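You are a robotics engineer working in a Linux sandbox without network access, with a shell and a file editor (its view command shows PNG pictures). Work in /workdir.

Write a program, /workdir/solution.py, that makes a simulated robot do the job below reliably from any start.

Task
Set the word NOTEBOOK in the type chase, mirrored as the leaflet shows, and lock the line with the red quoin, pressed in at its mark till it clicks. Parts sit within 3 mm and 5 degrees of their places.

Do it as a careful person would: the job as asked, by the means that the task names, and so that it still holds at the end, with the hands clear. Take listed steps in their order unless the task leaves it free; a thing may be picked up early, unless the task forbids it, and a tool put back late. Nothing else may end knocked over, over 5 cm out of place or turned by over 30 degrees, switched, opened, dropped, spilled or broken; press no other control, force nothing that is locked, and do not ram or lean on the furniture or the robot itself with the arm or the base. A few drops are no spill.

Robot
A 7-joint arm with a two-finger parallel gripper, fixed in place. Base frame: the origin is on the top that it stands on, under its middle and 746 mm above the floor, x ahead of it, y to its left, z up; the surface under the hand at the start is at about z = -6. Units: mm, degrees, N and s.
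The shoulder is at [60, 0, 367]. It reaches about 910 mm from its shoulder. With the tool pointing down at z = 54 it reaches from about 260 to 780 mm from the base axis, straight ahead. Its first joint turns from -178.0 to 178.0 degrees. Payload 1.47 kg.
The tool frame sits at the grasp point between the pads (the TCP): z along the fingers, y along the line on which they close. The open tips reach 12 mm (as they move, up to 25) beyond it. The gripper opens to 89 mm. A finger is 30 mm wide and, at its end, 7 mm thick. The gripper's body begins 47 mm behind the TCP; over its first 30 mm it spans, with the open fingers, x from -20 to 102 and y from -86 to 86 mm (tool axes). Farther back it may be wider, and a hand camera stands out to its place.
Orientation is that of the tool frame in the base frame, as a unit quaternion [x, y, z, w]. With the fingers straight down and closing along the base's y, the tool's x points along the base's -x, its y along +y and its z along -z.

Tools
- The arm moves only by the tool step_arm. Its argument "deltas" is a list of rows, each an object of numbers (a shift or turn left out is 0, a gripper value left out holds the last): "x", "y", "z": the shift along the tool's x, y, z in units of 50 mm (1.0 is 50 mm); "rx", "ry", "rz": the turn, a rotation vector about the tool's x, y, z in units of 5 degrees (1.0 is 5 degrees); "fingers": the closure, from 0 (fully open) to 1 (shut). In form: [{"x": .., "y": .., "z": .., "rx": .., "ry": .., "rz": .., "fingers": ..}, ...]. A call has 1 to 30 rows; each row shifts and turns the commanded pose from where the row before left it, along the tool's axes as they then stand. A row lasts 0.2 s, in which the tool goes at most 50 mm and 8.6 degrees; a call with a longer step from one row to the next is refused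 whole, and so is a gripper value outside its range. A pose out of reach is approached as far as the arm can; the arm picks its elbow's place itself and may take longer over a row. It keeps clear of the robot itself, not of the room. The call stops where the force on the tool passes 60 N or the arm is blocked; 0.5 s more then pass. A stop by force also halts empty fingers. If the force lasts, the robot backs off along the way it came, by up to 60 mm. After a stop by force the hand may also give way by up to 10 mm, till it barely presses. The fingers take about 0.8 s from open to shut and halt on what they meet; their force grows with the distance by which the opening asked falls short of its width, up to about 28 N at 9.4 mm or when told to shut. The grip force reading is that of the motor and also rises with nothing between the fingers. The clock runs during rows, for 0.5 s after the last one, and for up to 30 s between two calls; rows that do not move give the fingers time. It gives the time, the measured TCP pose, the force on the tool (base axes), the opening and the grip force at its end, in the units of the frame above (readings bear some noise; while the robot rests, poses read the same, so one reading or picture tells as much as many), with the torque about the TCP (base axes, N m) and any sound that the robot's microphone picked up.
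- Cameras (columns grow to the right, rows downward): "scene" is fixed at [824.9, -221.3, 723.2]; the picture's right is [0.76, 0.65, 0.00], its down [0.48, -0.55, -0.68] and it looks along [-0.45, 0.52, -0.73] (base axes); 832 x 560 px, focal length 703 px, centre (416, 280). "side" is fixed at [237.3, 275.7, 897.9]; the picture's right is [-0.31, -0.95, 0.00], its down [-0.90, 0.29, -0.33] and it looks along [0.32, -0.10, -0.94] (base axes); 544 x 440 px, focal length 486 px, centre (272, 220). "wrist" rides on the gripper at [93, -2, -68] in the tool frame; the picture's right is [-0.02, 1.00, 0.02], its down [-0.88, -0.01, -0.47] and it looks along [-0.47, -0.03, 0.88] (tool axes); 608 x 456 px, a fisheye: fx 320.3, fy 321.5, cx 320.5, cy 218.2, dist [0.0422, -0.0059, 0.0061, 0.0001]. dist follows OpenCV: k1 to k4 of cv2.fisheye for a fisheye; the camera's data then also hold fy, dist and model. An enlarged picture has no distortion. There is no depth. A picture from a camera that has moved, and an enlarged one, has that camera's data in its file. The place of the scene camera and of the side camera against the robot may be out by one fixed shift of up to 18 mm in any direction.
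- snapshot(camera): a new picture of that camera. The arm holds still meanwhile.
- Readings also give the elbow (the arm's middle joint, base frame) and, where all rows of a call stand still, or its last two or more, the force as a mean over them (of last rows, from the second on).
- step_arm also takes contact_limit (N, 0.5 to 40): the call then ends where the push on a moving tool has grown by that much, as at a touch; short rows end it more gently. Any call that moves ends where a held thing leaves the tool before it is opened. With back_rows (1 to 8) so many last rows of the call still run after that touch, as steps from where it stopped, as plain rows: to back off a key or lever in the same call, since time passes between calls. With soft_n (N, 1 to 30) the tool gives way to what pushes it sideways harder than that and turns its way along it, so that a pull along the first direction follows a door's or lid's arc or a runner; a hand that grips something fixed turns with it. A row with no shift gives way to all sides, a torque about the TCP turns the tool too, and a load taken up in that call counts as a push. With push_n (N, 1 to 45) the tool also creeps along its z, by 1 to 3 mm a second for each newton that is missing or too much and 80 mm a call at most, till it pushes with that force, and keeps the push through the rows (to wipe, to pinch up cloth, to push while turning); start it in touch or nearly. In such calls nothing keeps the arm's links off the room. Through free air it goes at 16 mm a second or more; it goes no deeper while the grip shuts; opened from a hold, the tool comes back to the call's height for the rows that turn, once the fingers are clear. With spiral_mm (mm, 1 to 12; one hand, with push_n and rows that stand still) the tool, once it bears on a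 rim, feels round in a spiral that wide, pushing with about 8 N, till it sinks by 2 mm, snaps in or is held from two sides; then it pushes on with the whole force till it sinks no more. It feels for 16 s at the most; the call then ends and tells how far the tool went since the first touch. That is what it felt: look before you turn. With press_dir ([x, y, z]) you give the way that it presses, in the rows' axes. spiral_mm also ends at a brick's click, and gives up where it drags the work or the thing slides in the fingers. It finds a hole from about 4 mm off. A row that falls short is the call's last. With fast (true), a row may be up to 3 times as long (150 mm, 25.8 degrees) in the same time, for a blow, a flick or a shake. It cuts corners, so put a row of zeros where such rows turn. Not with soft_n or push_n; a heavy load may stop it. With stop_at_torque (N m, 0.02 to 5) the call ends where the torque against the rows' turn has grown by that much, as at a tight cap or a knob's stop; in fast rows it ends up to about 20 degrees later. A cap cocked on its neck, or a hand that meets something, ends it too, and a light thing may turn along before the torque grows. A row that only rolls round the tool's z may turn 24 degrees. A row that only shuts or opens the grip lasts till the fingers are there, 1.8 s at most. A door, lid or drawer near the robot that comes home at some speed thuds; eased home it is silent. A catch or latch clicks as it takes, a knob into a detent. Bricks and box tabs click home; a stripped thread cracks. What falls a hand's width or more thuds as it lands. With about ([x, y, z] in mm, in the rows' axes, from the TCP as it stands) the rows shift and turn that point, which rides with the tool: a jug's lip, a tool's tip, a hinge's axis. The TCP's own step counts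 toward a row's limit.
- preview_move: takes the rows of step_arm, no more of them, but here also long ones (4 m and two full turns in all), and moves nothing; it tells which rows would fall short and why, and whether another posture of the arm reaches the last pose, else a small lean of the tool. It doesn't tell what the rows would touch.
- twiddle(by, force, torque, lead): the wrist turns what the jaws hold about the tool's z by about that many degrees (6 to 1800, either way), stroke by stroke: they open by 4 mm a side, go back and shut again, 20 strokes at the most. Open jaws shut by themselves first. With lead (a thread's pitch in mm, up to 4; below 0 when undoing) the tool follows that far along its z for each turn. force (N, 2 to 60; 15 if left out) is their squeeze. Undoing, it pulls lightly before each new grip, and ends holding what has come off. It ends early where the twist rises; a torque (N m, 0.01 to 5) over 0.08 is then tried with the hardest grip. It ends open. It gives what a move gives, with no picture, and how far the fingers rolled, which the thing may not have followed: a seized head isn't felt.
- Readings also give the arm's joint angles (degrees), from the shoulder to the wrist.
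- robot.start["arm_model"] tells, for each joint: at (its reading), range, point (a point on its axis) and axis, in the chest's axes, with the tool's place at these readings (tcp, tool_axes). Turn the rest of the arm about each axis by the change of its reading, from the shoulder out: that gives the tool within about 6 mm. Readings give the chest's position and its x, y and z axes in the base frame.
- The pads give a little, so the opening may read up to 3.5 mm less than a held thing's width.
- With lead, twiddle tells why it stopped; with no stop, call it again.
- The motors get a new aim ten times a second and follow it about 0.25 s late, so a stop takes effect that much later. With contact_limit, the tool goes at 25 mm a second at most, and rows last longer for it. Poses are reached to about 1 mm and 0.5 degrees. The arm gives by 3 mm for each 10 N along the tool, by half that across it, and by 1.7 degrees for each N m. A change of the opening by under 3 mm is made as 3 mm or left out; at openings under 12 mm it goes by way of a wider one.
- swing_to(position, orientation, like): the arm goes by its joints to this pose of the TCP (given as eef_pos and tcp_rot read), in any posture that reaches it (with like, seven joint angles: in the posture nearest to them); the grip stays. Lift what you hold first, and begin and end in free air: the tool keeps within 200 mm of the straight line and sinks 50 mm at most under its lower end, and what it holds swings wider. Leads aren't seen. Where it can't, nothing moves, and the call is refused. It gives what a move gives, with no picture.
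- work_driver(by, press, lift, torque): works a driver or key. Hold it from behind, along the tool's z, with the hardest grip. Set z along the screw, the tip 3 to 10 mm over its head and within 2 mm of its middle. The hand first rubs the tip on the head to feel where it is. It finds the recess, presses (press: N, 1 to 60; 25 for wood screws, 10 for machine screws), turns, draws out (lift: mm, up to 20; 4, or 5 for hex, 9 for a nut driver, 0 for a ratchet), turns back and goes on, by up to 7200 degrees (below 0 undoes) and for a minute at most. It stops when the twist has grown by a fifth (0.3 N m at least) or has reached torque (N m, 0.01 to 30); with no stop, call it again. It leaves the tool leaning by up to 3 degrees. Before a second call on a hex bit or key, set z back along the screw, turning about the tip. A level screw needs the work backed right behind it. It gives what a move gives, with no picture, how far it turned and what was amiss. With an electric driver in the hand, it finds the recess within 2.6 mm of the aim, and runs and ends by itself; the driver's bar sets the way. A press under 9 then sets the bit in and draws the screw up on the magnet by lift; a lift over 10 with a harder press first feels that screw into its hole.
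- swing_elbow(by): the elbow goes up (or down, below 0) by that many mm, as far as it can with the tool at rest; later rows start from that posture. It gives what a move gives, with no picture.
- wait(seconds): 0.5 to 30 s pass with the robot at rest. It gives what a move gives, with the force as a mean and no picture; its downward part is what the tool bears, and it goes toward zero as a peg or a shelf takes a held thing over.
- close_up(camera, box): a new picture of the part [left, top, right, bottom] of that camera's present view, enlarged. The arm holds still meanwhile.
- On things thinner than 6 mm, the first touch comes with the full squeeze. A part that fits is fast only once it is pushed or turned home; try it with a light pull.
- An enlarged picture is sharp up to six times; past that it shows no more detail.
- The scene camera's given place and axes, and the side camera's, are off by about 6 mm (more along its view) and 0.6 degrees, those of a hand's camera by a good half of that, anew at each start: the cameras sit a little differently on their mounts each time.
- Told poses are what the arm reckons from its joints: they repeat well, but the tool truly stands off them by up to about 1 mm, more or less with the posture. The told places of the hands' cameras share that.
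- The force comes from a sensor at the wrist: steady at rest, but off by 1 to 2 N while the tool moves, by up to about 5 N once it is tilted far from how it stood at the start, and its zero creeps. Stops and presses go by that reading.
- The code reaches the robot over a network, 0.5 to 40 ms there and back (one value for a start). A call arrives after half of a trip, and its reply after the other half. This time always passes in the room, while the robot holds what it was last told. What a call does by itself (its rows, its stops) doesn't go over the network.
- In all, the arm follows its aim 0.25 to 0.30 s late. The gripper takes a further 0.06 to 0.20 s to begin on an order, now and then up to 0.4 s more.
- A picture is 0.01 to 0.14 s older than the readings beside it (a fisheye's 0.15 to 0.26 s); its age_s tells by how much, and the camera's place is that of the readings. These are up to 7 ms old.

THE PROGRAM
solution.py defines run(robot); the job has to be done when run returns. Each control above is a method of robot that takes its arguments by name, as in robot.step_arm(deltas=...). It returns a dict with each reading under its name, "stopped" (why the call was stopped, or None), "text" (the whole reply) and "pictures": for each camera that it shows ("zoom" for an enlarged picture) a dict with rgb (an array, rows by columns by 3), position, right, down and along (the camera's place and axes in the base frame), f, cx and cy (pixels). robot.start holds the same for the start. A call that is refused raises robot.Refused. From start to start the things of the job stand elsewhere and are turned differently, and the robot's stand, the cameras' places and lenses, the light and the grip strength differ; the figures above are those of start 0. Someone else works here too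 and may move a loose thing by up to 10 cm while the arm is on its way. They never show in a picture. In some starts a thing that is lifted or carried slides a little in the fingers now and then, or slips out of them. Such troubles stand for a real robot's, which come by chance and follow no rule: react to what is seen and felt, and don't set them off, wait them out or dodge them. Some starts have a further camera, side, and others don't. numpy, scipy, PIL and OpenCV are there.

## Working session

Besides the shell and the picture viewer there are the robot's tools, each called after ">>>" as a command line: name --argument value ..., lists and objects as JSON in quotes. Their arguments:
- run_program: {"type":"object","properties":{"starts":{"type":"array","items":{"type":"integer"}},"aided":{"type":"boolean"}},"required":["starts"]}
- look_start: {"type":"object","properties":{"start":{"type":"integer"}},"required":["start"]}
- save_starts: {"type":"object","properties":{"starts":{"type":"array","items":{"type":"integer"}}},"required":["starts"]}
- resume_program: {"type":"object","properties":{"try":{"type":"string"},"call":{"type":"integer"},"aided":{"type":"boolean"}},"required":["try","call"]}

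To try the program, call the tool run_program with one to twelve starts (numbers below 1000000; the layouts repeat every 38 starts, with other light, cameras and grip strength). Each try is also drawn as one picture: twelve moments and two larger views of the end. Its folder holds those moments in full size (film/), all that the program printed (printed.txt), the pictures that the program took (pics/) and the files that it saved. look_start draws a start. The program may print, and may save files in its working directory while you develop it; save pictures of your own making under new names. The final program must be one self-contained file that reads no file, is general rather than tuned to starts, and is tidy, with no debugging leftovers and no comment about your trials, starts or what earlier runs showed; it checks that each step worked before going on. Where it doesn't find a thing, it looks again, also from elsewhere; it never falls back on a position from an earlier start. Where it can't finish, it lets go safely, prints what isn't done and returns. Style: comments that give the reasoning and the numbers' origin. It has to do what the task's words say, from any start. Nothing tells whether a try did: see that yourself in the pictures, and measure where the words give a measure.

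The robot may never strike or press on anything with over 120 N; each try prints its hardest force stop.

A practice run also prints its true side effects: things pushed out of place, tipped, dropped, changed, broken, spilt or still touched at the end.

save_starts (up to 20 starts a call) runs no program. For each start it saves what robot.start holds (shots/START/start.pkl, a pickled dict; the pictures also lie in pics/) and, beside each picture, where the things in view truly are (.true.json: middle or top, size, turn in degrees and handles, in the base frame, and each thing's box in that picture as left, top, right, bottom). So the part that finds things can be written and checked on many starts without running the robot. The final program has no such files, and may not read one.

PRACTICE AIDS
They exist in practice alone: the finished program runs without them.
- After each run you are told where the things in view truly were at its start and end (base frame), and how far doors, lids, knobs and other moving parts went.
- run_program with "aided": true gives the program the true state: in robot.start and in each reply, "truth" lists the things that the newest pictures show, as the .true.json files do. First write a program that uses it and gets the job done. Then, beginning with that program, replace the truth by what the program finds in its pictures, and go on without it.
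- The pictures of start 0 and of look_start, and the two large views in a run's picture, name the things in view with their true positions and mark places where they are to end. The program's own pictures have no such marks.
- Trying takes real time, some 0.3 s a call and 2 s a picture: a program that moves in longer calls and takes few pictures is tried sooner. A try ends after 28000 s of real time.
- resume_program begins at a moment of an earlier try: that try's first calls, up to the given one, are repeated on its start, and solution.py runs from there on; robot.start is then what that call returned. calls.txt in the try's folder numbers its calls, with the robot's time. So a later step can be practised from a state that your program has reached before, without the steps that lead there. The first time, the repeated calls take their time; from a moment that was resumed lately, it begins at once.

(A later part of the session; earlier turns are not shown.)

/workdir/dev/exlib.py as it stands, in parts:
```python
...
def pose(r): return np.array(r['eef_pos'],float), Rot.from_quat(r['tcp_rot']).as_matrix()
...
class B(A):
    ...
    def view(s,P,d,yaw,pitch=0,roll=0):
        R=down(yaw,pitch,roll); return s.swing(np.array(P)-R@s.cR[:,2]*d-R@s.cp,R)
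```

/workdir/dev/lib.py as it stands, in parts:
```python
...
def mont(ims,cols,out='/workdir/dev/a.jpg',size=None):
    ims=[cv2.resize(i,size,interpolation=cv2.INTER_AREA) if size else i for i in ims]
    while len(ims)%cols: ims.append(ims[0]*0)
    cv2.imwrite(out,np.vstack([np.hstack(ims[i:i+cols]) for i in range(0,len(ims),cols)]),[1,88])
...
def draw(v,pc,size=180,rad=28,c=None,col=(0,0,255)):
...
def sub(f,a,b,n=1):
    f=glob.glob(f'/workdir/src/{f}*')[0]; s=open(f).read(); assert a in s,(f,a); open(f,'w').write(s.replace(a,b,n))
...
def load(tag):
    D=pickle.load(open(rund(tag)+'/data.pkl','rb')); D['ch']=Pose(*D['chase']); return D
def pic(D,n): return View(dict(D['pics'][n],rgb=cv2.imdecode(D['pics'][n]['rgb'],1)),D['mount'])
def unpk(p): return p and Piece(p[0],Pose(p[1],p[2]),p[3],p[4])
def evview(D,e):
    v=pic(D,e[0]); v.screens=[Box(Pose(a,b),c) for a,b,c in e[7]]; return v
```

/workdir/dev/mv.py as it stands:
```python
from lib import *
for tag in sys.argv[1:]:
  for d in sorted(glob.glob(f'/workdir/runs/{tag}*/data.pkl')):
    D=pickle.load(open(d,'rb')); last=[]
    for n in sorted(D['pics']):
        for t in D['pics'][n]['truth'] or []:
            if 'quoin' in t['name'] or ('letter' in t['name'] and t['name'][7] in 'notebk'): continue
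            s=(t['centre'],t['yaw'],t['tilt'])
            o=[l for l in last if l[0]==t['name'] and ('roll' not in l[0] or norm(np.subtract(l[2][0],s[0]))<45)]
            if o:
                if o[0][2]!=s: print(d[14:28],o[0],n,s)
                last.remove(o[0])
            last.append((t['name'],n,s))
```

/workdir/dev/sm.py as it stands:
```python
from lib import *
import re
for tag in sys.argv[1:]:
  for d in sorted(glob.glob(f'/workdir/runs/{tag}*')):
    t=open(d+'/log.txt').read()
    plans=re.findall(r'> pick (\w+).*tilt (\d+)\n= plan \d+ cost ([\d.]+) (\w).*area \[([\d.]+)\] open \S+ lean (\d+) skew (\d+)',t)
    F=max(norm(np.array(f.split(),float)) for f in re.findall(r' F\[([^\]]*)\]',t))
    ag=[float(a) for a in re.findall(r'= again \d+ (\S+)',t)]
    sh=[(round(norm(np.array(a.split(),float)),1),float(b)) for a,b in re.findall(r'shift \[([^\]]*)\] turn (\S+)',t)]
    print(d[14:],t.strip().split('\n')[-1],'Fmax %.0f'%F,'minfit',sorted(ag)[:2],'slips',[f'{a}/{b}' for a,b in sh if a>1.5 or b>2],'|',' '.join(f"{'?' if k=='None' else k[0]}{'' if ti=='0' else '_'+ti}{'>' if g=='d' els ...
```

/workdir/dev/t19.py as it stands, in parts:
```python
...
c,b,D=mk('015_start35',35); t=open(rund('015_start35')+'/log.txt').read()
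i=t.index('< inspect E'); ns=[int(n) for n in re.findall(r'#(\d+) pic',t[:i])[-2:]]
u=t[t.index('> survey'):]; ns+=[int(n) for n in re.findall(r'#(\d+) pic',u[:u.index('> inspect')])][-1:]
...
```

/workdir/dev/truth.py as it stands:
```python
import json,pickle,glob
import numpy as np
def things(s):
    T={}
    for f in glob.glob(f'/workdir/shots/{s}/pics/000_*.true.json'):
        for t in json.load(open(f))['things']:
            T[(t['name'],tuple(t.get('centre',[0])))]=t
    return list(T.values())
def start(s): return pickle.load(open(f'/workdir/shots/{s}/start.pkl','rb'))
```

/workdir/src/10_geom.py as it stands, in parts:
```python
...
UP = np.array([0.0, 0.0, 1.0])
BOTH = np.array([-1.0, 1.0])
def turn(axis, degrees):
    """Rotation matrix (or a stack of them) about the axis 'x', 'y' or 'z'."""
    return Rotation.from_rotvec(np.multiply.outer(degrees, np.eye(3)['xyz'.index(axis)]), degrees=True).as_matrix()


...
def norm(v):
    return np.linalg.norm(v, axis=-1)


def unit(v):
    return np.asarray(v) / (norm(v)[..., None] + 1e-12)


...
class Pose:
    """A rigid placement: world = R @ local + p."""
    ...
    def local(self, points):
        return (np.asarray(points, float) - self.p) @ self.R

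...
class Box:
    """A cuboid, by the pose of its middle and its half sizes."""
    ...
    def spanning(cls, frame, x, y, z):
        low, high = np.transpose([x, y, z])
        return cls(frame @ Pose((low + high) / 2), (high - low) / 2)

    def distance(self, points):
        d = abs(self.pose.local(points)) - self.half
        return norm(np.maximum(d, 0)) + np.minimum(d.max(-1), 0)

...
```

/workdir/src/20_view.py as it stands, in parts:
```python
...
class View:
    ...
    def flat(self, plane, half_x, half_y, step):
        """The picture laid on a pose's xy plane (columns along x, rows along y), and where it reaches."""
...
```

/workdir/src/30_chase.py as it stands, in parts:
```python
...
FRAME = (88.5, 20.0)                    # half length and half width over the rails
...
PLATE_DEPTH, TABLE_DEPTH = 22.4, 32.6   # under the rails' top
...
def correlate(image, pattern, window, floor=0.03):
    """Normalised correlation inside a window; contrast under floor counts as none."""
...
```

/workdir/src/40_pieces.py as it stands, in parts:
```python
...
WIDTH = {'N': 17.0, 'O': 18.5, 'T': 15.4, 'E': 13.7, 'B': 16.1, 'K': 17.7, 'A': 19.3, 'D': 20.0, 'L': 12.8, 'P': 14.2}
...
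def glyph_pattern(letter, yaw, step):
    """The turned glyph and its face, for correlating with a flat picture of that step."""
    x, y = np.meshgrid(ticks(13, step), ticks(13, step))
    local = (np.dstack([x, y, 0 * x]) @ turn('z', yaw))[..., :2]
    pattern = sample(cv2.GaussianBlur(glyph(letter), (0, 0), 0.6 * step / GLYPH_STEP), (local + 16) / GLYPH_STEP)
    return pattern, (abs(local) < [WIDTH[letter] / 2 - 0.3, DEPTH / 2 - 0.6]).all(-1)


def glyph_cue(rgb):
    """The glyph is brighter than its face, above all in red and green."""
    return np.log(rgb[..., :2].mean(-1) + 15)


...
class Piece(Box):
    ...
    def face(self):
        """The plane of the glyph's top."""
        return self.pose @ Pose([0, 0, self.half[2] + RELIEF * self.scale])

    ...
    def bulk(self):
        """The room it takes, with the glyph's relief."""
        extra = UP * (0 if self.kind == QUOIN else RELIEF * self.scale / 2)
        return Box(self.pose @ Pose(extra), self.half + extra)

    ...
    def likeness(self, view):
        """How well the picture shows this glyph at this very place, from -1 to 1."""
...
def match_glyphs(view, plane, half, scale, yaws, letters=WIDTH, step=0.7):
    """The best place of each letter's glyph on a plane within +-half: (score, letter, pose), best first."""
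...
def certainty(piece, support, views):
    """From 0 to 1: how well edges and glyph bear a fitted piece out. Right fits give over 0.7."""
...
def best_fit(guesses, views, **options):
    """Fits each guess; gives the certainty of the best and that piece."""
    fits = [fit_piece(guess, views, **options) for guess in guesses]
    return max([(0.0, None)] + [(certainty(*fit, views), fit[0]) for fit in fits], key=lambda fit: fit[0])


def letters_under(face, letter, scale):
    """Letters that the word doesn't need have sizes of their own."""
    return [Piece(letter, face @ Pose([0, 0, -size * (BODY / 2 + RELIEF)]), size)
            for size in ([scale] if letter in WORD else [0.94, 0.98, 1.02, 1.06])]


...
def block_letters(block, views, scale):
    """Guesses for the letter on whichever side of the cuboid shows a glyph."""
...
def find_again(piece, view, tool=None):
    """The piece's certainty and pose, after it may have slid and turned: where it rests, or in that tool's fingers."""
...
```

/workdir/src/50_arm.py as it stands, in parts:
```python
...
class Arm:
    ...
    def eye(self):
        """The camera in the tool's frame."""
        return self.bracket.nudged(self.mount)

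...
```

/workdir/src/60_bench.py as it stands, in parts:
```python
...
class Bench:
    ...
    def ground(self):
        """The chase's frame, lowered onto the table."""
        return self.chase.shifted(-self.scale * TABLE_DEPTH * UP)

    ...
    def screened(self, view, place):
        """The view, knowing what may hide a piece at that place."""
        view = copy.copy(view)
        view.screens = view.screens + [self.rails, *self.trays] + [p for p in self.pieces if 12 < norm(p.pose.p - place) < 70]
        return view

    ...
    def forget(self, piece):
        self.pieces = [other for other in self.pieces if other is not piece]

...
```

```bash
cd /workdir && grep -v '^  #' runs/020_start2001/log.txt | cut -c1-260 | awk '/K slipped/{f=1} f' | grep -v '^= again.*0\.[89]' | head -90; python dev/mv.py 020
```

```text
! TROUBLE in insert Trouble('K slipped out of the fingers')
> let_go
> proofread
= again 360 0.79 B at [ 4.3 -0.1 -0.2] yaw 0.5 tilt 0 d [ 0.6  0.2 -0. ] TRUE b err [ 0.3  0.2 -0.2] tilt 0
= again 360 0.79 O at [-14.2  -0.2  -0.2] yaw 179.6 tilt 0 d [-0.5  0.   0. ] TRUE o err [-0.1  0.7 -0.3] tilt 0
= again 360 0.75 O at [-33.2  -0.1  -0.3] yaw -1.4 tilt 1 d [-0.3  0.2 -0. ] TRUE o err [-0.1  0.4 -0.3] tilt 0
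> survey 2
> inspect [-56.3  12.  -20.2] False
= fit 9 2 0.95 K at [-55.5  -0.2   0.1] yaw -0.3 tilt 1 TRUE k err [-0.3  0.7  0.1] tilt 0
= fit 9 3 0.96 K at [-55.3  -0.3   0.1] yaw -0.2 tilt 0 TRUE k err [-0.1  0.5  0. ] tilt 0
= fit 0 4 0.0 None 
< inspect None
> inspect [-80.8  -4.2 -20.2] False
= fit 6 2 0.93 K at [-55.4  -0.4  -0.1] yaw -0.0 tilt 1 TRUE k err [-0.2  0.4 -0.1] tilt 0
= fit 4 3 0.6 L at [-72.4 -20.8 -14.4] yaw 92.7 tilt 1 TRUE k err [-17.2 -20.  -14.5] tilt 0
= fit 4 4 0.57 L at [-73.8 -21.4 -13.9] yaw 97.3 tilt 2 TRUE k err [-18.6 -20.5 -14. ] tilt 0
< inspect None
> inspect [-55.5  -8.6 -20.2] False
= fit 4 2 0.66 L at [-48.6 -17.6 -23.1] yaw 91.4 tilt 5 TRUE k err [  6.6 -16.8 -23.2] tilt 0
= fit 4 3 0.63 L at [-48.5 -17.6 -22.5] yaw 91.6 tilt 5 TRUE k err [  6.7 -16.9 -22.6] tilt 0
= fit 4 4 0.53 L at [-44.7 -19.9 -16.3] yaw 92.2 tilt 5 TRUE k err [ 10.5 -19.1 -16.4] tilt 0
< inspect None
< survey (['quoin', 'D', 'A', 'L', 'P', 'N', 'O', 'T', 'E', 'B', 'O', 'O'], [(array([436.1, 239.6, -33.2]), array([ 45.,  45., 260.])), (array([-56.3,  12. , -20.2]), array([16., 16., 13.])), (array([-80.8,  -4.2, -20.2]), array([16., 16., 13.])), (array([-55.
> let_go
> proofread
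= again 423 0.79 E at [18.8 -0.  -0.1] yaw -0.2 tilt 0 d [0. 0. 0.] TRUE e err [-0.3  0.5 -0.1] tilt 0
= again 423 0.79 B at [ 4.3 -0.1 -0.2] yaw -0.2 tilt 0 d [-0.  0.  0.] TRUE b err [ 0.2  0.3 -0.2] tilt 0
= again 423 0.77 O at [-33.2   0.   -0.4] yaw -1.6 tilt 1 d [-0.   0.1 -0.1] TRUE o err [-0.1  0.5 -0.4] tilt 0
> survey 3
> inspect [-71.3  12.1 -20.2] False
= fit 4 2 0.59 L at [-84.5  23.6  11. ] yaw -173.0 tilt 3 TRUE k err [-29.3  24.3  10.9] tilt 0
= fit 4 3 0.47 L at [-78.4   4.8  -9.6] yaw -174.1 tilt 0 TRUE k err [-23.2   5.7  -9.7] tilt 0
= fit 4 4 0.45 L at [-77.8   6.3 -11.5] yaw -178.3 tilt 9 TRUE k err [-22.6   6.9 -11.6] tilt 0
< inspect None
> inspect [-50.   10.  -20.2] False
= fit 9 2 0.67 D at [-50.8  11.3 -26.5] yaw -93.3 tilt 3 TRUE k err [  4.4  12.1 -26.4] tilt 0
= fit 9 3 0.74 D at [-33.2  -0.    1.3] yaw -89.0 tilt 2 TRUE o err [-0.1  0.5  1.2] tilt 0
= fit 0 4 0.0 None 
< inspect None
> inspect [-72.5  -9.4 -20.2] False
= fit 5 2 0.73 T at [-56.9  -4.    0.2] yaw -42.7 tilt 6 TRUE k err [-1.8 -3.2  0.2] tilt 0
= fit 5 3 0.7 T at [-57.8  -4.8  -0. ] yaw -43.5 tilt 3 TRUE k err [-2.7 -4.  -0. ] tilt 0
= fit 5 4 0.69 T at [-57.8  -4.4   0.1] yaw -42.8 tilt 2 TRUE k err [-2.7 -3.6  0.1] tilt 0
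< inspect None
> inspect [-49.9 -10.5 -20.2] False
= fit 4 2 0.6 L at [-49.7 -16.8 -25.9] yaw 95.4 tilt 0 TRUE k err [  5.5 -16.  -25.9] tilt 0
= fit 4 3 0.58 L at [-49.1 -17.6 -23.1] yaw 93.2 tilt 5 TRUE k err [  6.2 -16.9 -23.2] tilt 0
= fit 4 4 0.52 L at [-45.  -19.7 -17.7] yaw 94.9 tilt 1 TRUE k err [ 10.2 -18.9 -17.7] tilt 0
< inspect None
< survey (['quoin', 'D', 'A', 'L', 'P', 'N', 'O', 'T', 'E', 'B', 'O', 'O'], [(array([436.9, 237.7, -33.2]), array([ 45.,  45., 260.])), (array([-71.3,  12.1, -20.2]), array([16., 16., 13.])), (array([-72.5,  -9.4, -20.2]), array([16., 16., 13.])), (array([-214
> let_go
> proofread
= again 498 0.79 E at [18.8 -0.1 -0.1] yaw -0.1 tilt 1 d [-0.  -0.1  0. ] TRUE e err [-0.3  0.4 -0.1] tilt 0
= again 498 0.79 B at [ 4.3 -0.2 -0.2] yaw 0.2 tilt 1 d [ 0.  -0.1 -0. ] TRUE b err [ 0.3  0.2 -0.2] tilt 0
= again 498 0.78 O at [-14.3  -0.3  -0.3] yaw 179.9 tilt 1 d [-0.  -0.1 -0. ] TRUE o err [-0.2  0.7 -0.3] tilt 0
> survey 4
> inspect [-52.2 -12.4 -20.2] False
= fit 6 2 0.92 K at [-55.7  -0.    0. ] yaw 0.0 tilt 2 TRUE k err [-0.5  0.8  0. ] tilt 0
= fit 6 3 0.89 K at [-55.5  -0.6   0. ] yaw -0.4 tilt 0 TRUE k err [-0.3  0.3 -0. ] tilt 0
= fit 6 4 0.93 K at [-55.5  -0.3  -0.1] yaw -0.9 tilt 0 TRUE k err [-0.3  0.6 -0.1] tilt 0
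< inspect None
> inspect [-85.8  -9.8 -20.2] False
= fit 4 2 0.3 L at [-74.3 -10.7 -12.3] yaw -94.4 tilt 0 TRUE k err [-19.1  -9.9 -12.3] tilt 0
= fit 4 3 0.61 L at [-74.2 -20.5 -15. ] yaw 97.2 tilt 0 TRUE k err [-19.  -19.7 -15.1] tilt 0
= fit 4 4 0.58 L at [-74.1 -20.6 -14.8] yaw 95.4 tilt 1 TRUE k err [-18.9 -19.8 -14.9] tilt 0
< inspect None
> inspect [-63.7   7.7 -20.2] False
= fit 6 2 0.94 K at [-55.6  -0.1  -0. ] yaw -0.2 tilt 1 TRUE k err [-0.4  0.7 -0.1] tilt 0
= fit 4 3 0.44 L at [-57.4  12.2 -11.8] yaw 127.7 tilt 5 TRUE k err [ -2.2  13.1 -11.9] tilt 0
= fit 4 4 0.44 L at [-58.   13.8 -13.2] yaw 124.2 tilt 4 TRUE k err [ -2.9  14.6 -13.2] tilt 0
< inspect None
< survey (['quoin', 'D', 'A', 'L', 'P', 'N', 'O', 'T', 'E', 'B', 'O', 'O'], [(array([436.7, 238.8, -33.2]), array([ 45.,  45., 260.])), (array([438.4, 236.8, -33.2]), array([ 45.,  45., 260.])), (array([-85.8,  -9.8, -20.2]), array([16., 16., 13.])), (array([-
> let_go
> proofread
= again 561 0.78 O at [-14.3  -0.3  -0.3] yaw 179.5 tilt 1 d [-0.  0. -0.] TRUE o err [-0.2  0.7 -0.4] tilt 0
> survey 5
> inspect [-53.4   9.2 -20.2] False
= fit 9 2 0.71 D at [-51.1  11.  -24.4] yaw -96.0 tilt 7 TRUE k err [  4.2  11.9 -24.5] tilt 0
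< inspect D at [-51.1  11.  -24.4] yaw -96.0 tilt 7
> inspect [-76.3   8.4 -20.2] False
= fit 4 2 0.6 L at [-85.2  22.4  11.9] yaw -174.5 tilt 1 TRUE k err [-30.   23.3  11.8] tilt 0
= fit 4 3 0.5 L at [-78.9   3.7  -9.7] yaw -177.4 tilt 4 TRUE k err [-23.6   4.6  -9.7] tilt 0
= fit 4 4 0.41 L at [-79.9   4.5 -10.3] yaw -176.7 tilt 5 TRUE k err [-24.7   5.4 -10.3] tilt 0
< inspect None
> inspect [-52.8  -8.9 -20.2] False
= fit 4 2 0.58 L at [-49.9 -17.3 -23.7] yaw 97.5 tilt 5 TRUE k err [  5.4 -16.5 -23.7] tilt 0
= fit 4 3 0.61 L at [-49.3 -16.9 -24.8] yaw 95.1 tilt 2 TRUE k err [  5.9 -16.1 -24.8] tilt 0
= fit 4 4 0.53 L at [-44.8 -19.7 -16.8] yaw 96.2 tilt 4 TRUE k err [ 10.4 -18.9 -16.8] tilt 0
< inspect None
< survey (['quoin', 'A', 'L', 'P', 'N', 'O', 'T', 'E', 'B', 'O', 'O', 'D'], [(array([438.7, 236. , -33.2]), array([ 45.,  45., 260.])), (array([434.7, 243.5, -33.2]), array([ 45.,  45., 260.])), (array([-76.3,   8.4, -20.2]), array([16., 16., 13.])), (array([-
020_start2032/ ('letter d type', 265, ([284.0, 276.0, 15.0], 2.0, 0)) 272 ([440.0, 219.0, 72.0], -87.0, 4)
020_start2032/ ('letter d type', 272, ([440.0, 219.0, 72.0], -87.0, 4)) 276 ([447.0, 44.0, 72.0], -119.0, 3)
020_start2032/ ('letter d type', 276, ([447.0, 44.0, 72.0], -119.0, 3)) 280 ([447.0, 44.0, 73.0], -119.0, 3)
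020_start2032/ ('letter d type', 280, ([447.0, 44.0, 73.0], -119.0, 3)) 287 ([445.0, 47.0, 5.0], -124.0, 0)
020_start2032/ ('letter d type', 338, ([445.0, 47.0, 5.0], -124.0, 0)) 345 ([441.0, 218.0, 72.0], -87.0, 0)
020_start2032/ ('letter d type', 345, ([441.0, 218.0, 72.0], -87.0, 0)) 355 ([439.0, 219.0, 28.0], -88.0, 0)
```

```bash
cd /workdir && cat dev/lib.py | head -60; cat dev/ev2.py; grep -n -A12 'inspect \[-156.5' runs/020_start2032/log.txt | cut -c1-150
```

```text
import glob,pickle,json,sys,os,time
for _f in sorted(glob.glob('/workdir/src/*.py')): exec(compile(open(_f).read(),_f,'exec'))
np.set_printoptions(precision=2,suppress=True,linewidth=170)
from truth import things,start
def bgr(a,g=1): return np.ascontiguousarray(np.clip(255*(np.maximum(a,0)/255)**g,0,255).astype(np.uint8)[:,:,::-1])
def mont(ims,cols,out='/workdir/dev/a.jpg',size=None):
    ims=[cv2.resize(i,size,interpolation=cv2.INTER_AREA) if size else i for i in ims]
    while len(ims)%cols: ims.append(ims[0]*0)
    cv2.imwrite(out,np.vstack([np.hstack(ims[i:i+cols]) for i in range(0,len(ims),cols)]),[1,88])
def txt(im,s,y=12,c=(0,0,255),sc=0.45): cv2.putText(im,str(s),(2,y),0,sc,c,1,cv2.LINE_AA); return im
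def data(s):
    D=pickle.load(open(sorted(glob.glob(f'/workdir/runs/0[01][09]_start{s}/data.pkl'))[-1],'rb')); D['ch']=Pose(*D['chase']); return D
SS=[1,2,3,4,6,13,14,20,26,28,32,33]
def draw(v,pc,size=180,rad=28,c=None,col=(0,0,255)):
    c=pc.pose.p if c is None else c
    r=rad*v.px_per_mm(c); k=size/(2*r); o=v.project(c)-r
    im=cv2.warpAffine(cv2.GaussianBlur(bgr(v.rgb),(0,0),max(0.3,0.4/k)),np.array([[k,0,-o[0]*k],[0,k,-o[1]*k]]),(size,size))
    if pc is not None:
        if not isinstance(pc,Piece): pc=Piece(None,pc.pose,1,pc.half)
        P,A,N=pc.edges(); sh=(N@unit(pc.pose.local(v.pose.p))).max(1)>0; P=pc.pose(P[sh])
        if pc.kind in WIDTH and pc.facing(v)>0: P=np.vstack([P,pc.face(glyph_outline(pc.kind)[0]*pc.scale)])
        for x in (v.project(P)-o)*k:
            x=np.round(x).astype(int)
            if 0<=x.min() and x.max()<size: im[x[1],x[0]]=col
    return im
def pviews(D,i): return [View(p,D['mount']) for t,p in D['views'] if isinstance(t,int) and t==i]
def sub(f,a,b,n=1):
    f=glob.glob(f'/workdir/src/{f}*')[0]; s=open(f).read(); assert a in s,(f,a); open(f,'w').write(s.replace(a,b,n))
class Fake:
    class Refused(Exception): pass
    def __init__(s,st): s.start=st
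def truth_piece(t,sc):
    k=QUOIN if 'quoin' in t['name'] else t['name'][7].upper()
    return k,t
def rund(tag): return sorted(glob.glob(f'/workdir/runs/*{tag}'))[-1]
def load(tag):
    D=pickle.load(open(rund(tag)+'/data.pkl','rb')); D['ch']=Pose(*D['chase']); return D
def pic(D,n): return View(dict(D['pics'][n],rgb=cv2.imdecode(D['pics'][n]['rgb'],1)),D['mount'])
def unpk(p): return p and Piece(p[0],Pose(p[1],p[2]),p[3],p[4])
def evview(D,e):
    v=pic(D,e[0]); v.screens=[Box(Pose(a,b),c) for a,b,c in e[7]]; return v
from lib import *
D=load(sys.argv[1]); ims=[]
for n in map(int,sys.argv[2:]):
    es=[e for e in D['ev'] if e[0]==n]
    for e in es[:1]:
        v=evview(D,e); a,b=unpk(e[1]),unpk(e[2]); ims+= [txt(draw(v,None,260,26,a.pose.p),n),txt(draw(v,a,260,26),'before'),txt(draw(v,b,260,26,a.pose.p),round(e[3],2))]
mont(ims,6 if len(ims)>3 else 3)
112:> inspect [-156.5   62.1  -12.2] False
113-  #89 swing t123 [-143.5   -7.6   88.9] F[-0.4 -0.2  0. ] o20.0 g0.0    [ 36.   3.   2. 155.  12.  26.  16.]
114-  #90 wait t124 [-142.6   -8.    88.7] F[-0.  -0.4  0.2] o20.0 g0.0    
115-  #91 pic
116-  #92 swing t125 [-237.1   93.3   81.7] F[-0.5 -0.3 -0.1] o20.0 g0.1    [ 62.   6.   2. 154. -19.  23.  15.]
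117-  #93 wait t126 [-236.9   93.4   81.7] F[-0.3  0.  -0.1] o20.0 g0.1    
118-  #94 pic
119-= fit 1 2 0.7 O at [-167.3   62.3  -15.1] yaw 86.8 tilt 4 TRUE d err [-0.8 -0.2 -1.2] tilt 0
120-< inspect O at [-167.3   62.3  -15.1] yaw 86.8 tilt 4
121-> inspect [233.4  85.8 -12.8] False
122-  #95 swing t130 [224.1  12.5  85.4] F[-0.2 -0.2  0. ] o20.0 g0.0    [20. 54. -0. 71.  8. 57. 17.]
123-  #96 wait t131 [224.4  12.3  85.5] F[-0.2 -0.1  0. ] o20.0 g0.0    
124-  #97 pic
```

```bash
cd /workdir/dev && cat > t30.py <<'E'
from lib import *
D=load('020_start2032'); ch=D['ch']; sc=D['scale']
spot=ch([-156.5,62.1,-12.2]); vs=[pic(D,n) for n in (91,94)]
st=max(vs,key=lambda v:unit(v.pose.p-spot)[2])
for v in vs: print([(round(s,2),l,round((p.yaw-ch.yaw)%360)) for s,l,p in match_glyphs(v,Pose(spot+11*UP),17,sc,range(0,360,10))[:5]])
ims=[]
e=[e for e in D['ev'] if e[0]==265][0]; o=unpk(e[2]); v3=evview(D,e)
for V in (vs,[v3]):
  for L,y in (('O',0),('D',-90),('D',90)):
    f=Pose(o.face.p,turn('z',o.pose.yaw+y))
    s,p=best_fit(letters_under(f,L,sc),V); print(L,y,round(s,2),p.scale,[round(p.likeness(v),2) for v in V],ch.local(p.pose.p))
    if y<=0: ims+=[draw(v,p,260,22) for v in V]
mont([draw(v,None,260,22,o.pose.p) for v in vs+[v3]]+ims,3)
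E
python t30.py
```

```text
[(0.72, 'L', 358), (0.7, 'O', 88), (0.56, 'T', 358), (0.54, 'E', 268), (0.54, 'D', 138)]
[(0.61, 'O', 88), (0.57, 'L', 358), (0.56, 'D', 298), (0.53, 'T', 278), (0.49, 'P', 138)]
O 0 0.7 1.017303365884025 [0.75, 0.74] [-166.89   62.06  -15.16]
D -90 0.85 0.94 [0.93, 0.93] [-167.1    62.54  -13.92]
D 90 0.61 0.94 [0.67, 0.51] [-167.01   62.51  -13.96]
O 0 0.67 1.017303365884025 [0.68] [-166.26   61.07  -16.08]
D -90 0.96 0.94 [0.96] [-166.84   62.16  -15.09]
D 90 0.6 0.94 [0.54] [-166.38   63.84  -12.87]
```

View /workdir/dev/a.jpg

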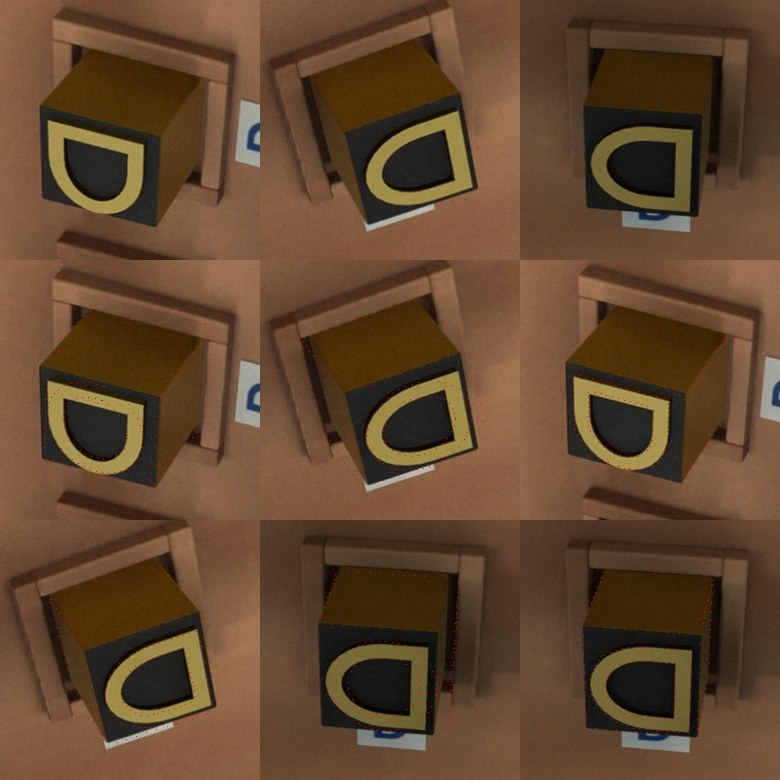

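```bash
cd /workdir/dev && cat truth.py | head -20; cat > t31.py <<'E'
from lib import *
import collections
R=collections.defaultdict(list)
for f in glob.glob('/workdir/shots/*/'):
    s=int(f.split('/')[-2])
    for t in things(s):
        if 'letter' in t['name'] and 'size' in t and t['name'][7] in 'adlpe' and not t.get('tilt'): R[t['name'][7]].append(t['size'])
for k,v in R.items(): print(k,len(v),np.min(v,0),np.max(v,0))
right=collections.defaultdict(list); wrong=[]
for f in glob.glob('/workdir/runs/0[12]*/log.txt'):
    for l in open(f):
        m=re.match(r'= (fit \d+ \d+|again \d+) ([\d.]+) (\w+) at (\[.*?\]) yaw \S+ tilt (\d+).*TRUE (\w+) err \[(.*?)\]',l)
        if not m or m[3] in('None',): continue
        e=norm(np.array(m[7].split(),float)); s=float(m[2])
        if m[3].lower()==m[6] and e<6: right[(m[1][:3],m[3]=='quoin',int(m[5])>30)].append(s)
        elif s>0.66 and m[3].lower()!=m[6]: wrong.append((s,f.split('/')[-2],m[1],m[3],m[6],round(e)))
for k,v in right.items(): print(k,len(v),np.percentile(v,[0,1,5,10,25,50]))
for w in sorted(wrong)[::-1][:25]: print(w)
E
python t31.py
```

```text
import json,pickle,glob
import numpy as np
def things(s):
    T={}
    for f in glob.glob(f'/workdir/shots/{s}/pics/000_*.true.json'):
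        for t in json.load(open(f))['things']:
            T[(t['name'],tuple(t.get('centre',[0])))]=t
    return list(T.values())
def start(s): return pickle.load(open(f'/workdir/shots/{s}/start.pkl','rb'))
e 90 [13. 20. 22.] [15. 23. 25.]
d 76 [19. 20. 22.] [22. 23. 25.]
l 81 [12. 20. 22.] [14. 23. 25.]
p 57 [14. 20. 22.] [16. 23. 25.]
a 62 [18. 20. 22.] [21. 23. 25.]
('fit', True, True) 44 [0.7  0.71 0.75 0.78 0.87 0.97]
('fit', False, False) 454 [0.74 0.81 0.86 0.89 0.93 0.97]
('fit', False, True) 62 [0.78 0.8  0.83 0.86 0.89 0.93]
('aga', False, False) 2124 [0.73 0.8  0.85 0.87 0.92 0.96]
('aga', False, True) 87 [0.75 0.81 0.89 0.93 0.96 0.98]
('aga', True, True) 48 [0.95 0.96 0.97 1.   1.   1.  ]
('aga', True, False) 182 [0.78 0.82 0.91 0.95 0.97 0.99]
(0.8, '020_start2010', 'fit 9 2', 'L', 'd', 4)
(0.78, '020_start2032', 'again 276', 'O', 'd', 8)
(0.77, '020_start2032', 'again 345', 'O', 'd', 1)
(0.76, '020_start2032', 'again 280', 'O', 'd', 8)
(0.76, '020_start2032', 'again 272', 'O', 'd', 6)
(0.76, '015_start14', 'fit 5 2', 'L', 'd', 4)
(0.74, '020_start2001', 'fit 9 3', 'D', 'o', 1)
(0.73, '020_start2032', 'again 338', 'O', 'd', 1)
(0.73, '020_start2001', 'fit 5 2', 'T', 'k', 4)
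(0.72, '020_start2032', 'again 403', 'O', 'd', 1)
(0.72, '020_start2032', 'again 333', 'O', 'd', 1)
(0.71, '020_start2032', 'again 471', 'O', 'd', 1)
(0.71, '020_start2001', 'fit 9 2', 'D', 'k', 28)
(0.7, '020_start2032', 'fit 1 3', 'O', 'd', 1)
(0.7, '020_start2032', 'fit 1 2', 'O', 'd', 1)
(0.7, '020_start2032', 'again 355', 'O', 'd', 1)
(0.7, '020_start2032', 'again 287', 'O', 'd', 2)
(0.7, '020_start2032', 'again 265', 'O', 'd', 1)
(0.7, '020_start2001', 'fit 8 2', 'L', 'k', 6)
(0.7, '020_start2001', 'fit 5 3', 'T', 'k', 5)
(0.69, '020_start2001', 'fit 8 3', 'L', 'k', 7)
(0.69, '020_start2001', 'fit 5 4', 'T', 'k', 5)
(0.69, '019_start2030', 'fit 4 3', 'L', 'd', 4)
(0.68, '019_start2031', 'fit 4 4', 'L', 'd', 3)
(0.67, '020_start2001', 'fit 9 2', 'D', 'k', 29)
```

```bash
cd /workdir/dev && cat > p30.py <<'E'
from lib import sub
sub('40','''def match_glyphs(view, plane, half, scale, yaws, letters=WIDTH, step=0.7):
    """The best place of each letter's glyph on a plane within +-half: (score, letter, pose), best first."""
    rgb, _ = view.flat(plane, (half + 13) * scale, (half + 13) * scale, step * scale)
    image, found = glyph_cue(rgb), {}
    for letter, yaw in itertools.product(letters, yaws):
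        score = correlate(image, *glyph_pattern(letter, yaw, step), floor=0.08)
        _, top, _, place = cv2.minMaxLoc(score)
        if top > found.get(letter, (-2,))[0]:
            shift = (np.array(place) - len(score) // 2) * step * scale
            found[letter] = (top, letter, plane @ Pose([*shift, 0], turn('z', yaw)))
''','''def match_glyphs(view, plane, half, yaws=range(0, 360, 10), step=0.7):
    """The best place of each letter's glyph on a plane within +-half: (score, letter, pose), best first."""
    found = {}
    for size in (0.89, 0.96, 1.03, 1.1):        # letters differ by some percent, and the plane's height is a guess
        image = glyph_cue(view.flat(plane, (half + 13) * size, (half + 13) * size, step * size)[0])
        for letter, yaw in itertools.product(WIDTH, yaws):
            score = correlate(image, *glyph_pattern(letter, yaw, step), floor=0.08)
            _, top, _, place = cv2.minMaxLoc(score)
            if top > found.get(letter, (-2,))[0]:
                shift = (np.array(place) - len(score) // 2) * step * size
                found[letter] = (top, letter, plane @ Pose([*shift, 0], turn('z', yaw)))
''')
sub('40',"match_glyphs(steepest, Pose(spot + 11 * UP), 17, scale, range(0, 360, 10))[:3]","match_glyphs(steepest, Pose(spot + 11 * UP), 17)[:4]")
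sub('40',"match_glyphs(view, side.face, 3, scale, (0, 180), step=0.5)[:3]","match_glyphs(view, side.face, 3, (0, 180), step=0.5)[:3]")
sub('40','''    """From 0 to 1: how well edges and glyph bear a fitted piece out. Right fits give over 0.7."""''','''    """Up to 1: how well edges and glyph bear a fitted piece out."""''')
sub('40','''    return max([(0.0, None)] + [(certainty(*fit, views), fit[0]) for fit in fits], key=lambda fit: fit[0])
''','''    return max([(certainty(*fit, views), fit[0]) for fit in fits], key=lambda fit: fit[0], default=(0.0, None))
''')
sub('40','''def standing_letters(''','''def best_reading(guesses, views, scale, **options):
    """As best_fit, but a middling fit has to beat all other letters: a D is much like an O, and an L is part of an E."""
    sure, piece = best_fit(guesses, views, **options)
    if LIKELY < sure < PLAIN:
        rivals = match_glyphs(max(views, key=piece.facing), piece.face, 7)[:5]
        guesses = [piece] + [guess for _, letter, face in rivals for guess in letters_under(face, letter, scale)]
        return best_fit(guesses, views, **options)
    return sure, piece


def standing_letters(''')
sub('40','''GLYPH_STEP = 0.1
''','''GLYPH_STEP = 0.1
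# Levels of a fit's certainty. The right letter mostly reaches 0.9, a similar one 0.8, a chance pattern 0.65.
PLAIN, SURE = 0.86, 0.68
LIKELY = 0.58                           # enough for a piece that is half hidden, or whose exact size isn't known
RESTING = (3, 3, 0.2, 0.3, 0.3, 8)      # the freedom (mm, degrees) of a piece that stays on its face
''')
sub('40',"frame, spread, reach = np.eye(3), (3, 3, 0.2, 0.3, 0.3, 8), (8, 8, 21)","frame, spread, reach = np.eye(3), RESTING, (8, 8, 21)")
sub('60','''SURE = 0.68             # right fits reach 0.75 to 0.95, wrong ones stay under 0.6
LIKELY = 0.58           # enough for a piece that is half hidden, or whose exact size isn't known


''','')
sub('60','''                sure, piece = best_fit(standing_letters(views, spot, self.ground.p[2], self.scale), views)
                if sure > SURE and norm(piece.pose.p - spot) < 21:
''','''                guesses = standing_letters(views, spot, self.ground.p[2], self.scale)
                sure, piece = best_reading([guess for guess in guesses if self.rails.distance(guess.face.p) > 0], views, self.scale)
                if sure > (SURE if len(views) > 2 else PLAIN) and norm(piece.pose.p - spot) < 21:
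''')
sub('60',"sure, piece = best_fit(block_letters(block, views, self.scale), views)","sure, piece = best_reading(block_letters(block, views, self.scale), views, self.scale)")
sub('60','''        sure, seen = find_again(piece, self.screened(view, piece.pose.p))
        self.forget(piece)
        if sure < (SURE if piece.kind else LIKELY):
            return None
''','''        view = self.screened(view, piece.pose.p)
        sure, seen = find_again(piece, view)
        self.forget(piece)
        if sure < (SURE if piece.kind else LIKELY):
            return None
        if sure < PLAIN and seen.kind in WIDTH and seen.upright:
            if best_reading([seen], [view], self.scale, spread=RESTING)[1].kind != seen.kind:
                return None
''')
sub('60','"""Measures a known piece anew; if it is no longer there, forgets it and gives None."""','"""Measures a known piece anew; if it is not there, or was misread, forgets it and gives None."""')
sub('45','''        self.eye = view.pose.p
''','''        self.eye, self.rails = view.pose.p, rails
''')
sub('45','''        spot = middle + sight * self.height[self.open][near].mean() / sight[2]
''','''        # What shows of a piece on the chase is some 40 mm over the table.
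        spot = middle + sight * 40 / sight[2]
        if self.rails.distance(spot - 25 * UP) > -4:
            spot = middle + sight * self.height[self.open][near].mean() / sight[2]
''')
sub('80','''        if not choice:
            raise Trouble''','''        if not choice:
            bench.pieces = line         # it may have been misread, so all the loose ones are to be read afresh
            raise Trouble''')
E
python p30.py && cat > t32.py <<'E'
from lib import *
# replay the standing-letter reading of logged inspections
bad=0;n=0;T=0;S=[]
for tag in sys.argv[1:]:
  for d in sorted(glob.glob(f'/workdir/runs/{tag}*')):
    D=load(d.split('/')[-1]); ch=D['ch']; sc=D['scale']; cur=None; cases=[]
    for l in open(d+'/log.txt'):
        m=re.match(r'> inspect \[(.*)\] False',l)
        if m: cur=[ch(np.array(m[1].split(),float)),[]]
        m=re.match(r'  #(\d+) pic',l)
        if m and cur: cur[1].append(int(m[1]))
        if l.startswith('< inspect') and cur: cases.append(cur+[l]); cur=None
    rails=Box.spanning(ch,sc*FRAME[0]*BOTH,sc*FRAME[1]*BOTH,(-40,0))
    for spot,ns,l in cases:
        if len(ns)<2: continue
        vs=[pic(D,k) for k in ns[:2]]
        for v in vs: v.screens=[rails]+[Box(Pose(a,b),c) for a,b,c in D['trays']]
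        Tt=[t for t in D['pics'][ns[0]]['truth'] or [] if 'centre' in t]
        if not Tt: continue
        t=min(Tt,key=lambda t:norm(spot-t['centre']))
        t0=time.time(); g=standing_letters(vs,spot,ch.p[2]-sc*TABLE_DEPTH,sc)
        s,p=best_reading([x for x in g if rails.distance(x.face.p)>0],vs,sc); T+=time.time()-t0; n+=1
        up=t.get('tilt',0)<8
        ok=p and p.kind.lower()==t['name'][7] and norm(p.bulk.pose.p-t['centre'])<5
        if up and ok: S.append(s)
        if (up and not (ok and s>PLAIN)) or (not ok and s>0.62): print(d[-9:],ns[:2],'true',t['name'][7],t.get('tilt'),'off',round(norm(spot-t['centre'])),'got',p and p.kind,round(s,2),ok)
print(n,T/n,np.percentile(S,[0,1,5,25,50]))
E
(python t32.py 020_start200 020_start201 > o1.txt &  python t32.py 020_start202 020_start203 019_start203 015_start14 > o2.txt; wait); cat o1.txt o2.txt
```

```text
start2001 [82, 85] true d 0 off 6 got D 0.84 True
start2001 [450, 453] true k 0 off 30 got L 0.62 False
start2001 [462, 465] true k 0 off 24 got O 0.99 False
start2001 [486, 489] true k 0 off 24 got None 0.0 None
start2001 [537, 540] true k 0 off 38 got None 0.0 None
start2001 [588, 591] true k 0 off 24 got O 0.95 False
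start2001 [594, 597] true k 0 off 31 got L 0.63 False
start2001 [606, 609] true k 0 off 23 got None 0.0 None
start2001 [645, 648] true d 0 off 5 got D 0.84 True
start2012 [79, 82] true d 0 off 7 got D 0.81 True
start2012 [92, 95] true b 0 off 2 got B 0.83 True
117 0.694593983837682 [0.81 0.83 0.87 0.93 0.96]
start2032 [60, 63] true k 0 off 4 got K 0.84 True
start2032 [103, 106] true b 0 off 8 got B 0.83 True
start2037 [89, 92] true e 0 off 7 got E 0.86 True
start2037 [113, 116] true a 0 off 10 got A 0.85 True
start2030 [72, 75] true n 0 off 4 got N 0.78 True
start2030 [78, 81] true b 0 off 4 got B 0.77 True
start2030 [91, 94] true d 0 off 8 got D 0.83 True
start2030 [112, 115] true l 0 off 5 got L 0.85 True
start2030 [118, 121] true k 0 off 6 got K 0.81 True
start2031 [94, 97] true d 0 off 6 got D 0.86 True
90 0.7485572550031874 [0.77 0.78 0.83 0.9  0.96]
```

```bash
cd /workdir && grep -n -B14 "TROUBLE in insert Trouble('K slipped" runs/020_start2001/log.txt | cut -c1-220; grep -n -B8 "TROUBLE in pick Trouble('the fingers did not" runs/020_start2010/log.txt | cut -c1-220; grep -n -B12 "TROUBLE in pick Trouble('the fingers did not" runs/020_start2010/log.txt | grep plan | cut -c1-200; python dev/sm.py 020 | cut -c1-220
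```

```text
443-= again 347 0.98 O at [-32.9  -0.3  -0.3] yaw -0.1 tilt 0 d [-0.4 -0.3 -0. ] TRUE o err [ 0.2  0.2 -0.3] tilt 0
444-> pick K at [-199.3   25.2  -12.4] yaw -1.9 tilt 0
445-= plan 87 cost 0.83 direct piece in tool [ 9.   0.  27.6] area [101.1] open 32.5 lean 0 skew 0 cpu 2.5
446-  #348 swing t416 [-209.    25.6   64.8] F[-0.3  0.1  0.3] o26.7 g0.1    [ 72.   6.   1. 159.   0.  15.  71.]
447-  #350 step_ t417 [-209.    25.5   64.8] F[-0.4  0.1  0.3] o32.9 g0.1    
448-  #351 wait t418 [-208.9   25.6   64.8] F[-0.3  0.2  0.2] o32.9 g0.0    
449-  #352 pic
450-= again 352 0.96 K at [-199.2   25.   -12.4] yaw -2.9 tilt 0 d [ 0.2 -0.1 -0. ] TRUE k err [-0.6 -0.1  0.6] tilt 0
451-  #353 step_ t418 [-208.4   25.1   52.7] F[-0.6  0.   0.1] o32.9 g0.1    
452-  #354 step_ t421 [-207.9   26.1   15.1] F[-0.2  0.7  0.4] o32.9 g0.0 {'contact_limit': 6}   
453-  #355 step_ t422 [-208.    25.8   15.2] F[-0.1  0.2  0.9] o21.7 g28.1    
454-  #356 step_ t423 [-208.1   25.3   67.1] F[-0.3  0.3 -0.8] o21.7 g28.1    
455-> insert [-50.9   0.   -0.3]
456-  #357 swing t425 [-58.2  -0.6  69.9] F[-0.2  0.2  0.2] o0.0 g22.6  the held thing left the tool; the commanded pose is now the measured one  [ 50.  12.   0. 147.  -0.  20.  46.]
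457:! TROUBLE in insert Trouble('K slipped out of the fingers')
495-  #381 step_ t493 [96.  87.6 49.1] F[-0.6  0.2 -0.2] o31.5 g0.0    
496-  #382 wait t494 [96.  87.6 49.1] F[-0.6  0.2 -0.1] o31.5 g0.0    
497-  #383 pic
498-= again 383 0.87 quoin at [ 91.7  80.6 -25. ] yaw 56.0 tilt 90 d [-0.1  0.5 -0.1] TRUE quoin err [  1.7 -85.4   0.2] tilt 90
499-  #384 step_ t495 [96.2 88.7 37.8] F[-0.4  0.2  0.3] o31.5 g0.0    
500-  #385 step_ t497 [95.5 88.5 -0.7] F[-0.6  0.6  0. ] o31.5 g0.1 {'contact_limit': 6}   
501-  #386 step_ t498 [95.5 88.4 -0.8] F[-0.7  0.5 -0.1] o0.0 g19.8    
502-  #387 step_ t499 [95.5 88.4 -0.8] F[-0.6  0.5  0. ] o32.0 g0.0    
503:! TROUBLE in pick Trouble('the fingers did not shut squarely on quoin')
493-= plan 60 cost 3.06 table piece in tool [-0.   0.  25.4] area [201.] open 32.0 lean 20 skew 0 cpu 2.6
020_start2000 real 504 cpu 51 Fmax 21 minfit [0.88, 0.89] slips [] | N> O> T> E. E> B> O> O> K> q_90>30 q> [('20}', 'snap')] REF 3
020_start2001 real 868 cpu 113 Fmax 5 minfit [0.73, 0.75] slips ['1.9/0.3'] | N> N> O> T> E> B. B> O> O> K> [] REF 0
020_start2003 real 710 cpu 66 Fmax 32 minfit [0.84, 0.84] slips ['3.1/0.2'] | N> O_90. O> T> T_90.45 T> T_90.35 T> E. E> B> O> O> O> K> q_90>50 [('30}', 'snap')] REF 1
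020_start2005 real 529 cpu 51 Fmax 11 minfit [0.83, 0.86] slips [] | N> O_90.30 O> T_90.35 T> E> B> O> O> K> q_90>45 [('10}', 'snap')] REF 0
020_start2006 real 615 cpu 61 Fmax 30 minfit [0.77, 0.79] slips [] | N_90.35 N_1> O> T> E. E> B_90. B_90. B> O> O. O> K> q_90>35 q> [('30}', 'snap')] REF 2
020_start2009 real 617 cpu 56 Fmax 20 minfit [0.77, 0.81] slips [] | N> O> T. T> E> B_90. B> O_90. O> O> K_90. K> q_90>60 [('20}', 'snap')] REF 0
020_start2010 real 665 cpu 65 Fmax 20 minfit [0.85, 0.85] slips [] | N> O_27. O> T> E> B> O_90. O> O. O> K> q_90. q_90. q_90>30 q> [('20}', 'snap')] REF 0
020_start2012 real 553 cpu 50 Fmax 12 minfit [0.86, 0.87] slips ['0.5/3.6'] | N> O> T_90. T> E> B> O. O> O. O> K> q_90>45 [('6}', 'snap')] REF 2
020_start2020 real 569 cpu 54 Fmax 22 minfit [0.81, 0.82] slips ['4.8/2.9', '0.3/2.9'] | N> O> T> E> B_90.35 B> O> O.35 O> K> q_90.35 q> [('20}', 'snap')] REF 0
020_start2032 real 602 cpu 65 Fmax 10 minfit [0.65, 0.7] slips ['4.7/1.3', '2.5/0.4'] | N> O> T> E> B. B> O_4> O> O> O> O> K> q_90. q> q> [('10}', 'snap')] REF 0
020_start2033 real 512 cpu 47 Fmax 12 minfit [0.86, 0.87] slips ['1.7/0.7'] | N> O> T> E. E> B> O> O> K> q_90>65 q> [('10}', 'snap')] REF 0
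020_start2037 real 555 cpu 55 Fmax 23 minfit [0.87, 0.87] slips ['0.8/3.2'] | N> O> T. T> E> B> O> O. O> K> q_90>40 q> [('20}', 'snap')] REF 0
```

```bash
cd /workdir/dev && python ev2.py 020_start2010 383
```

```text
(no output)
```

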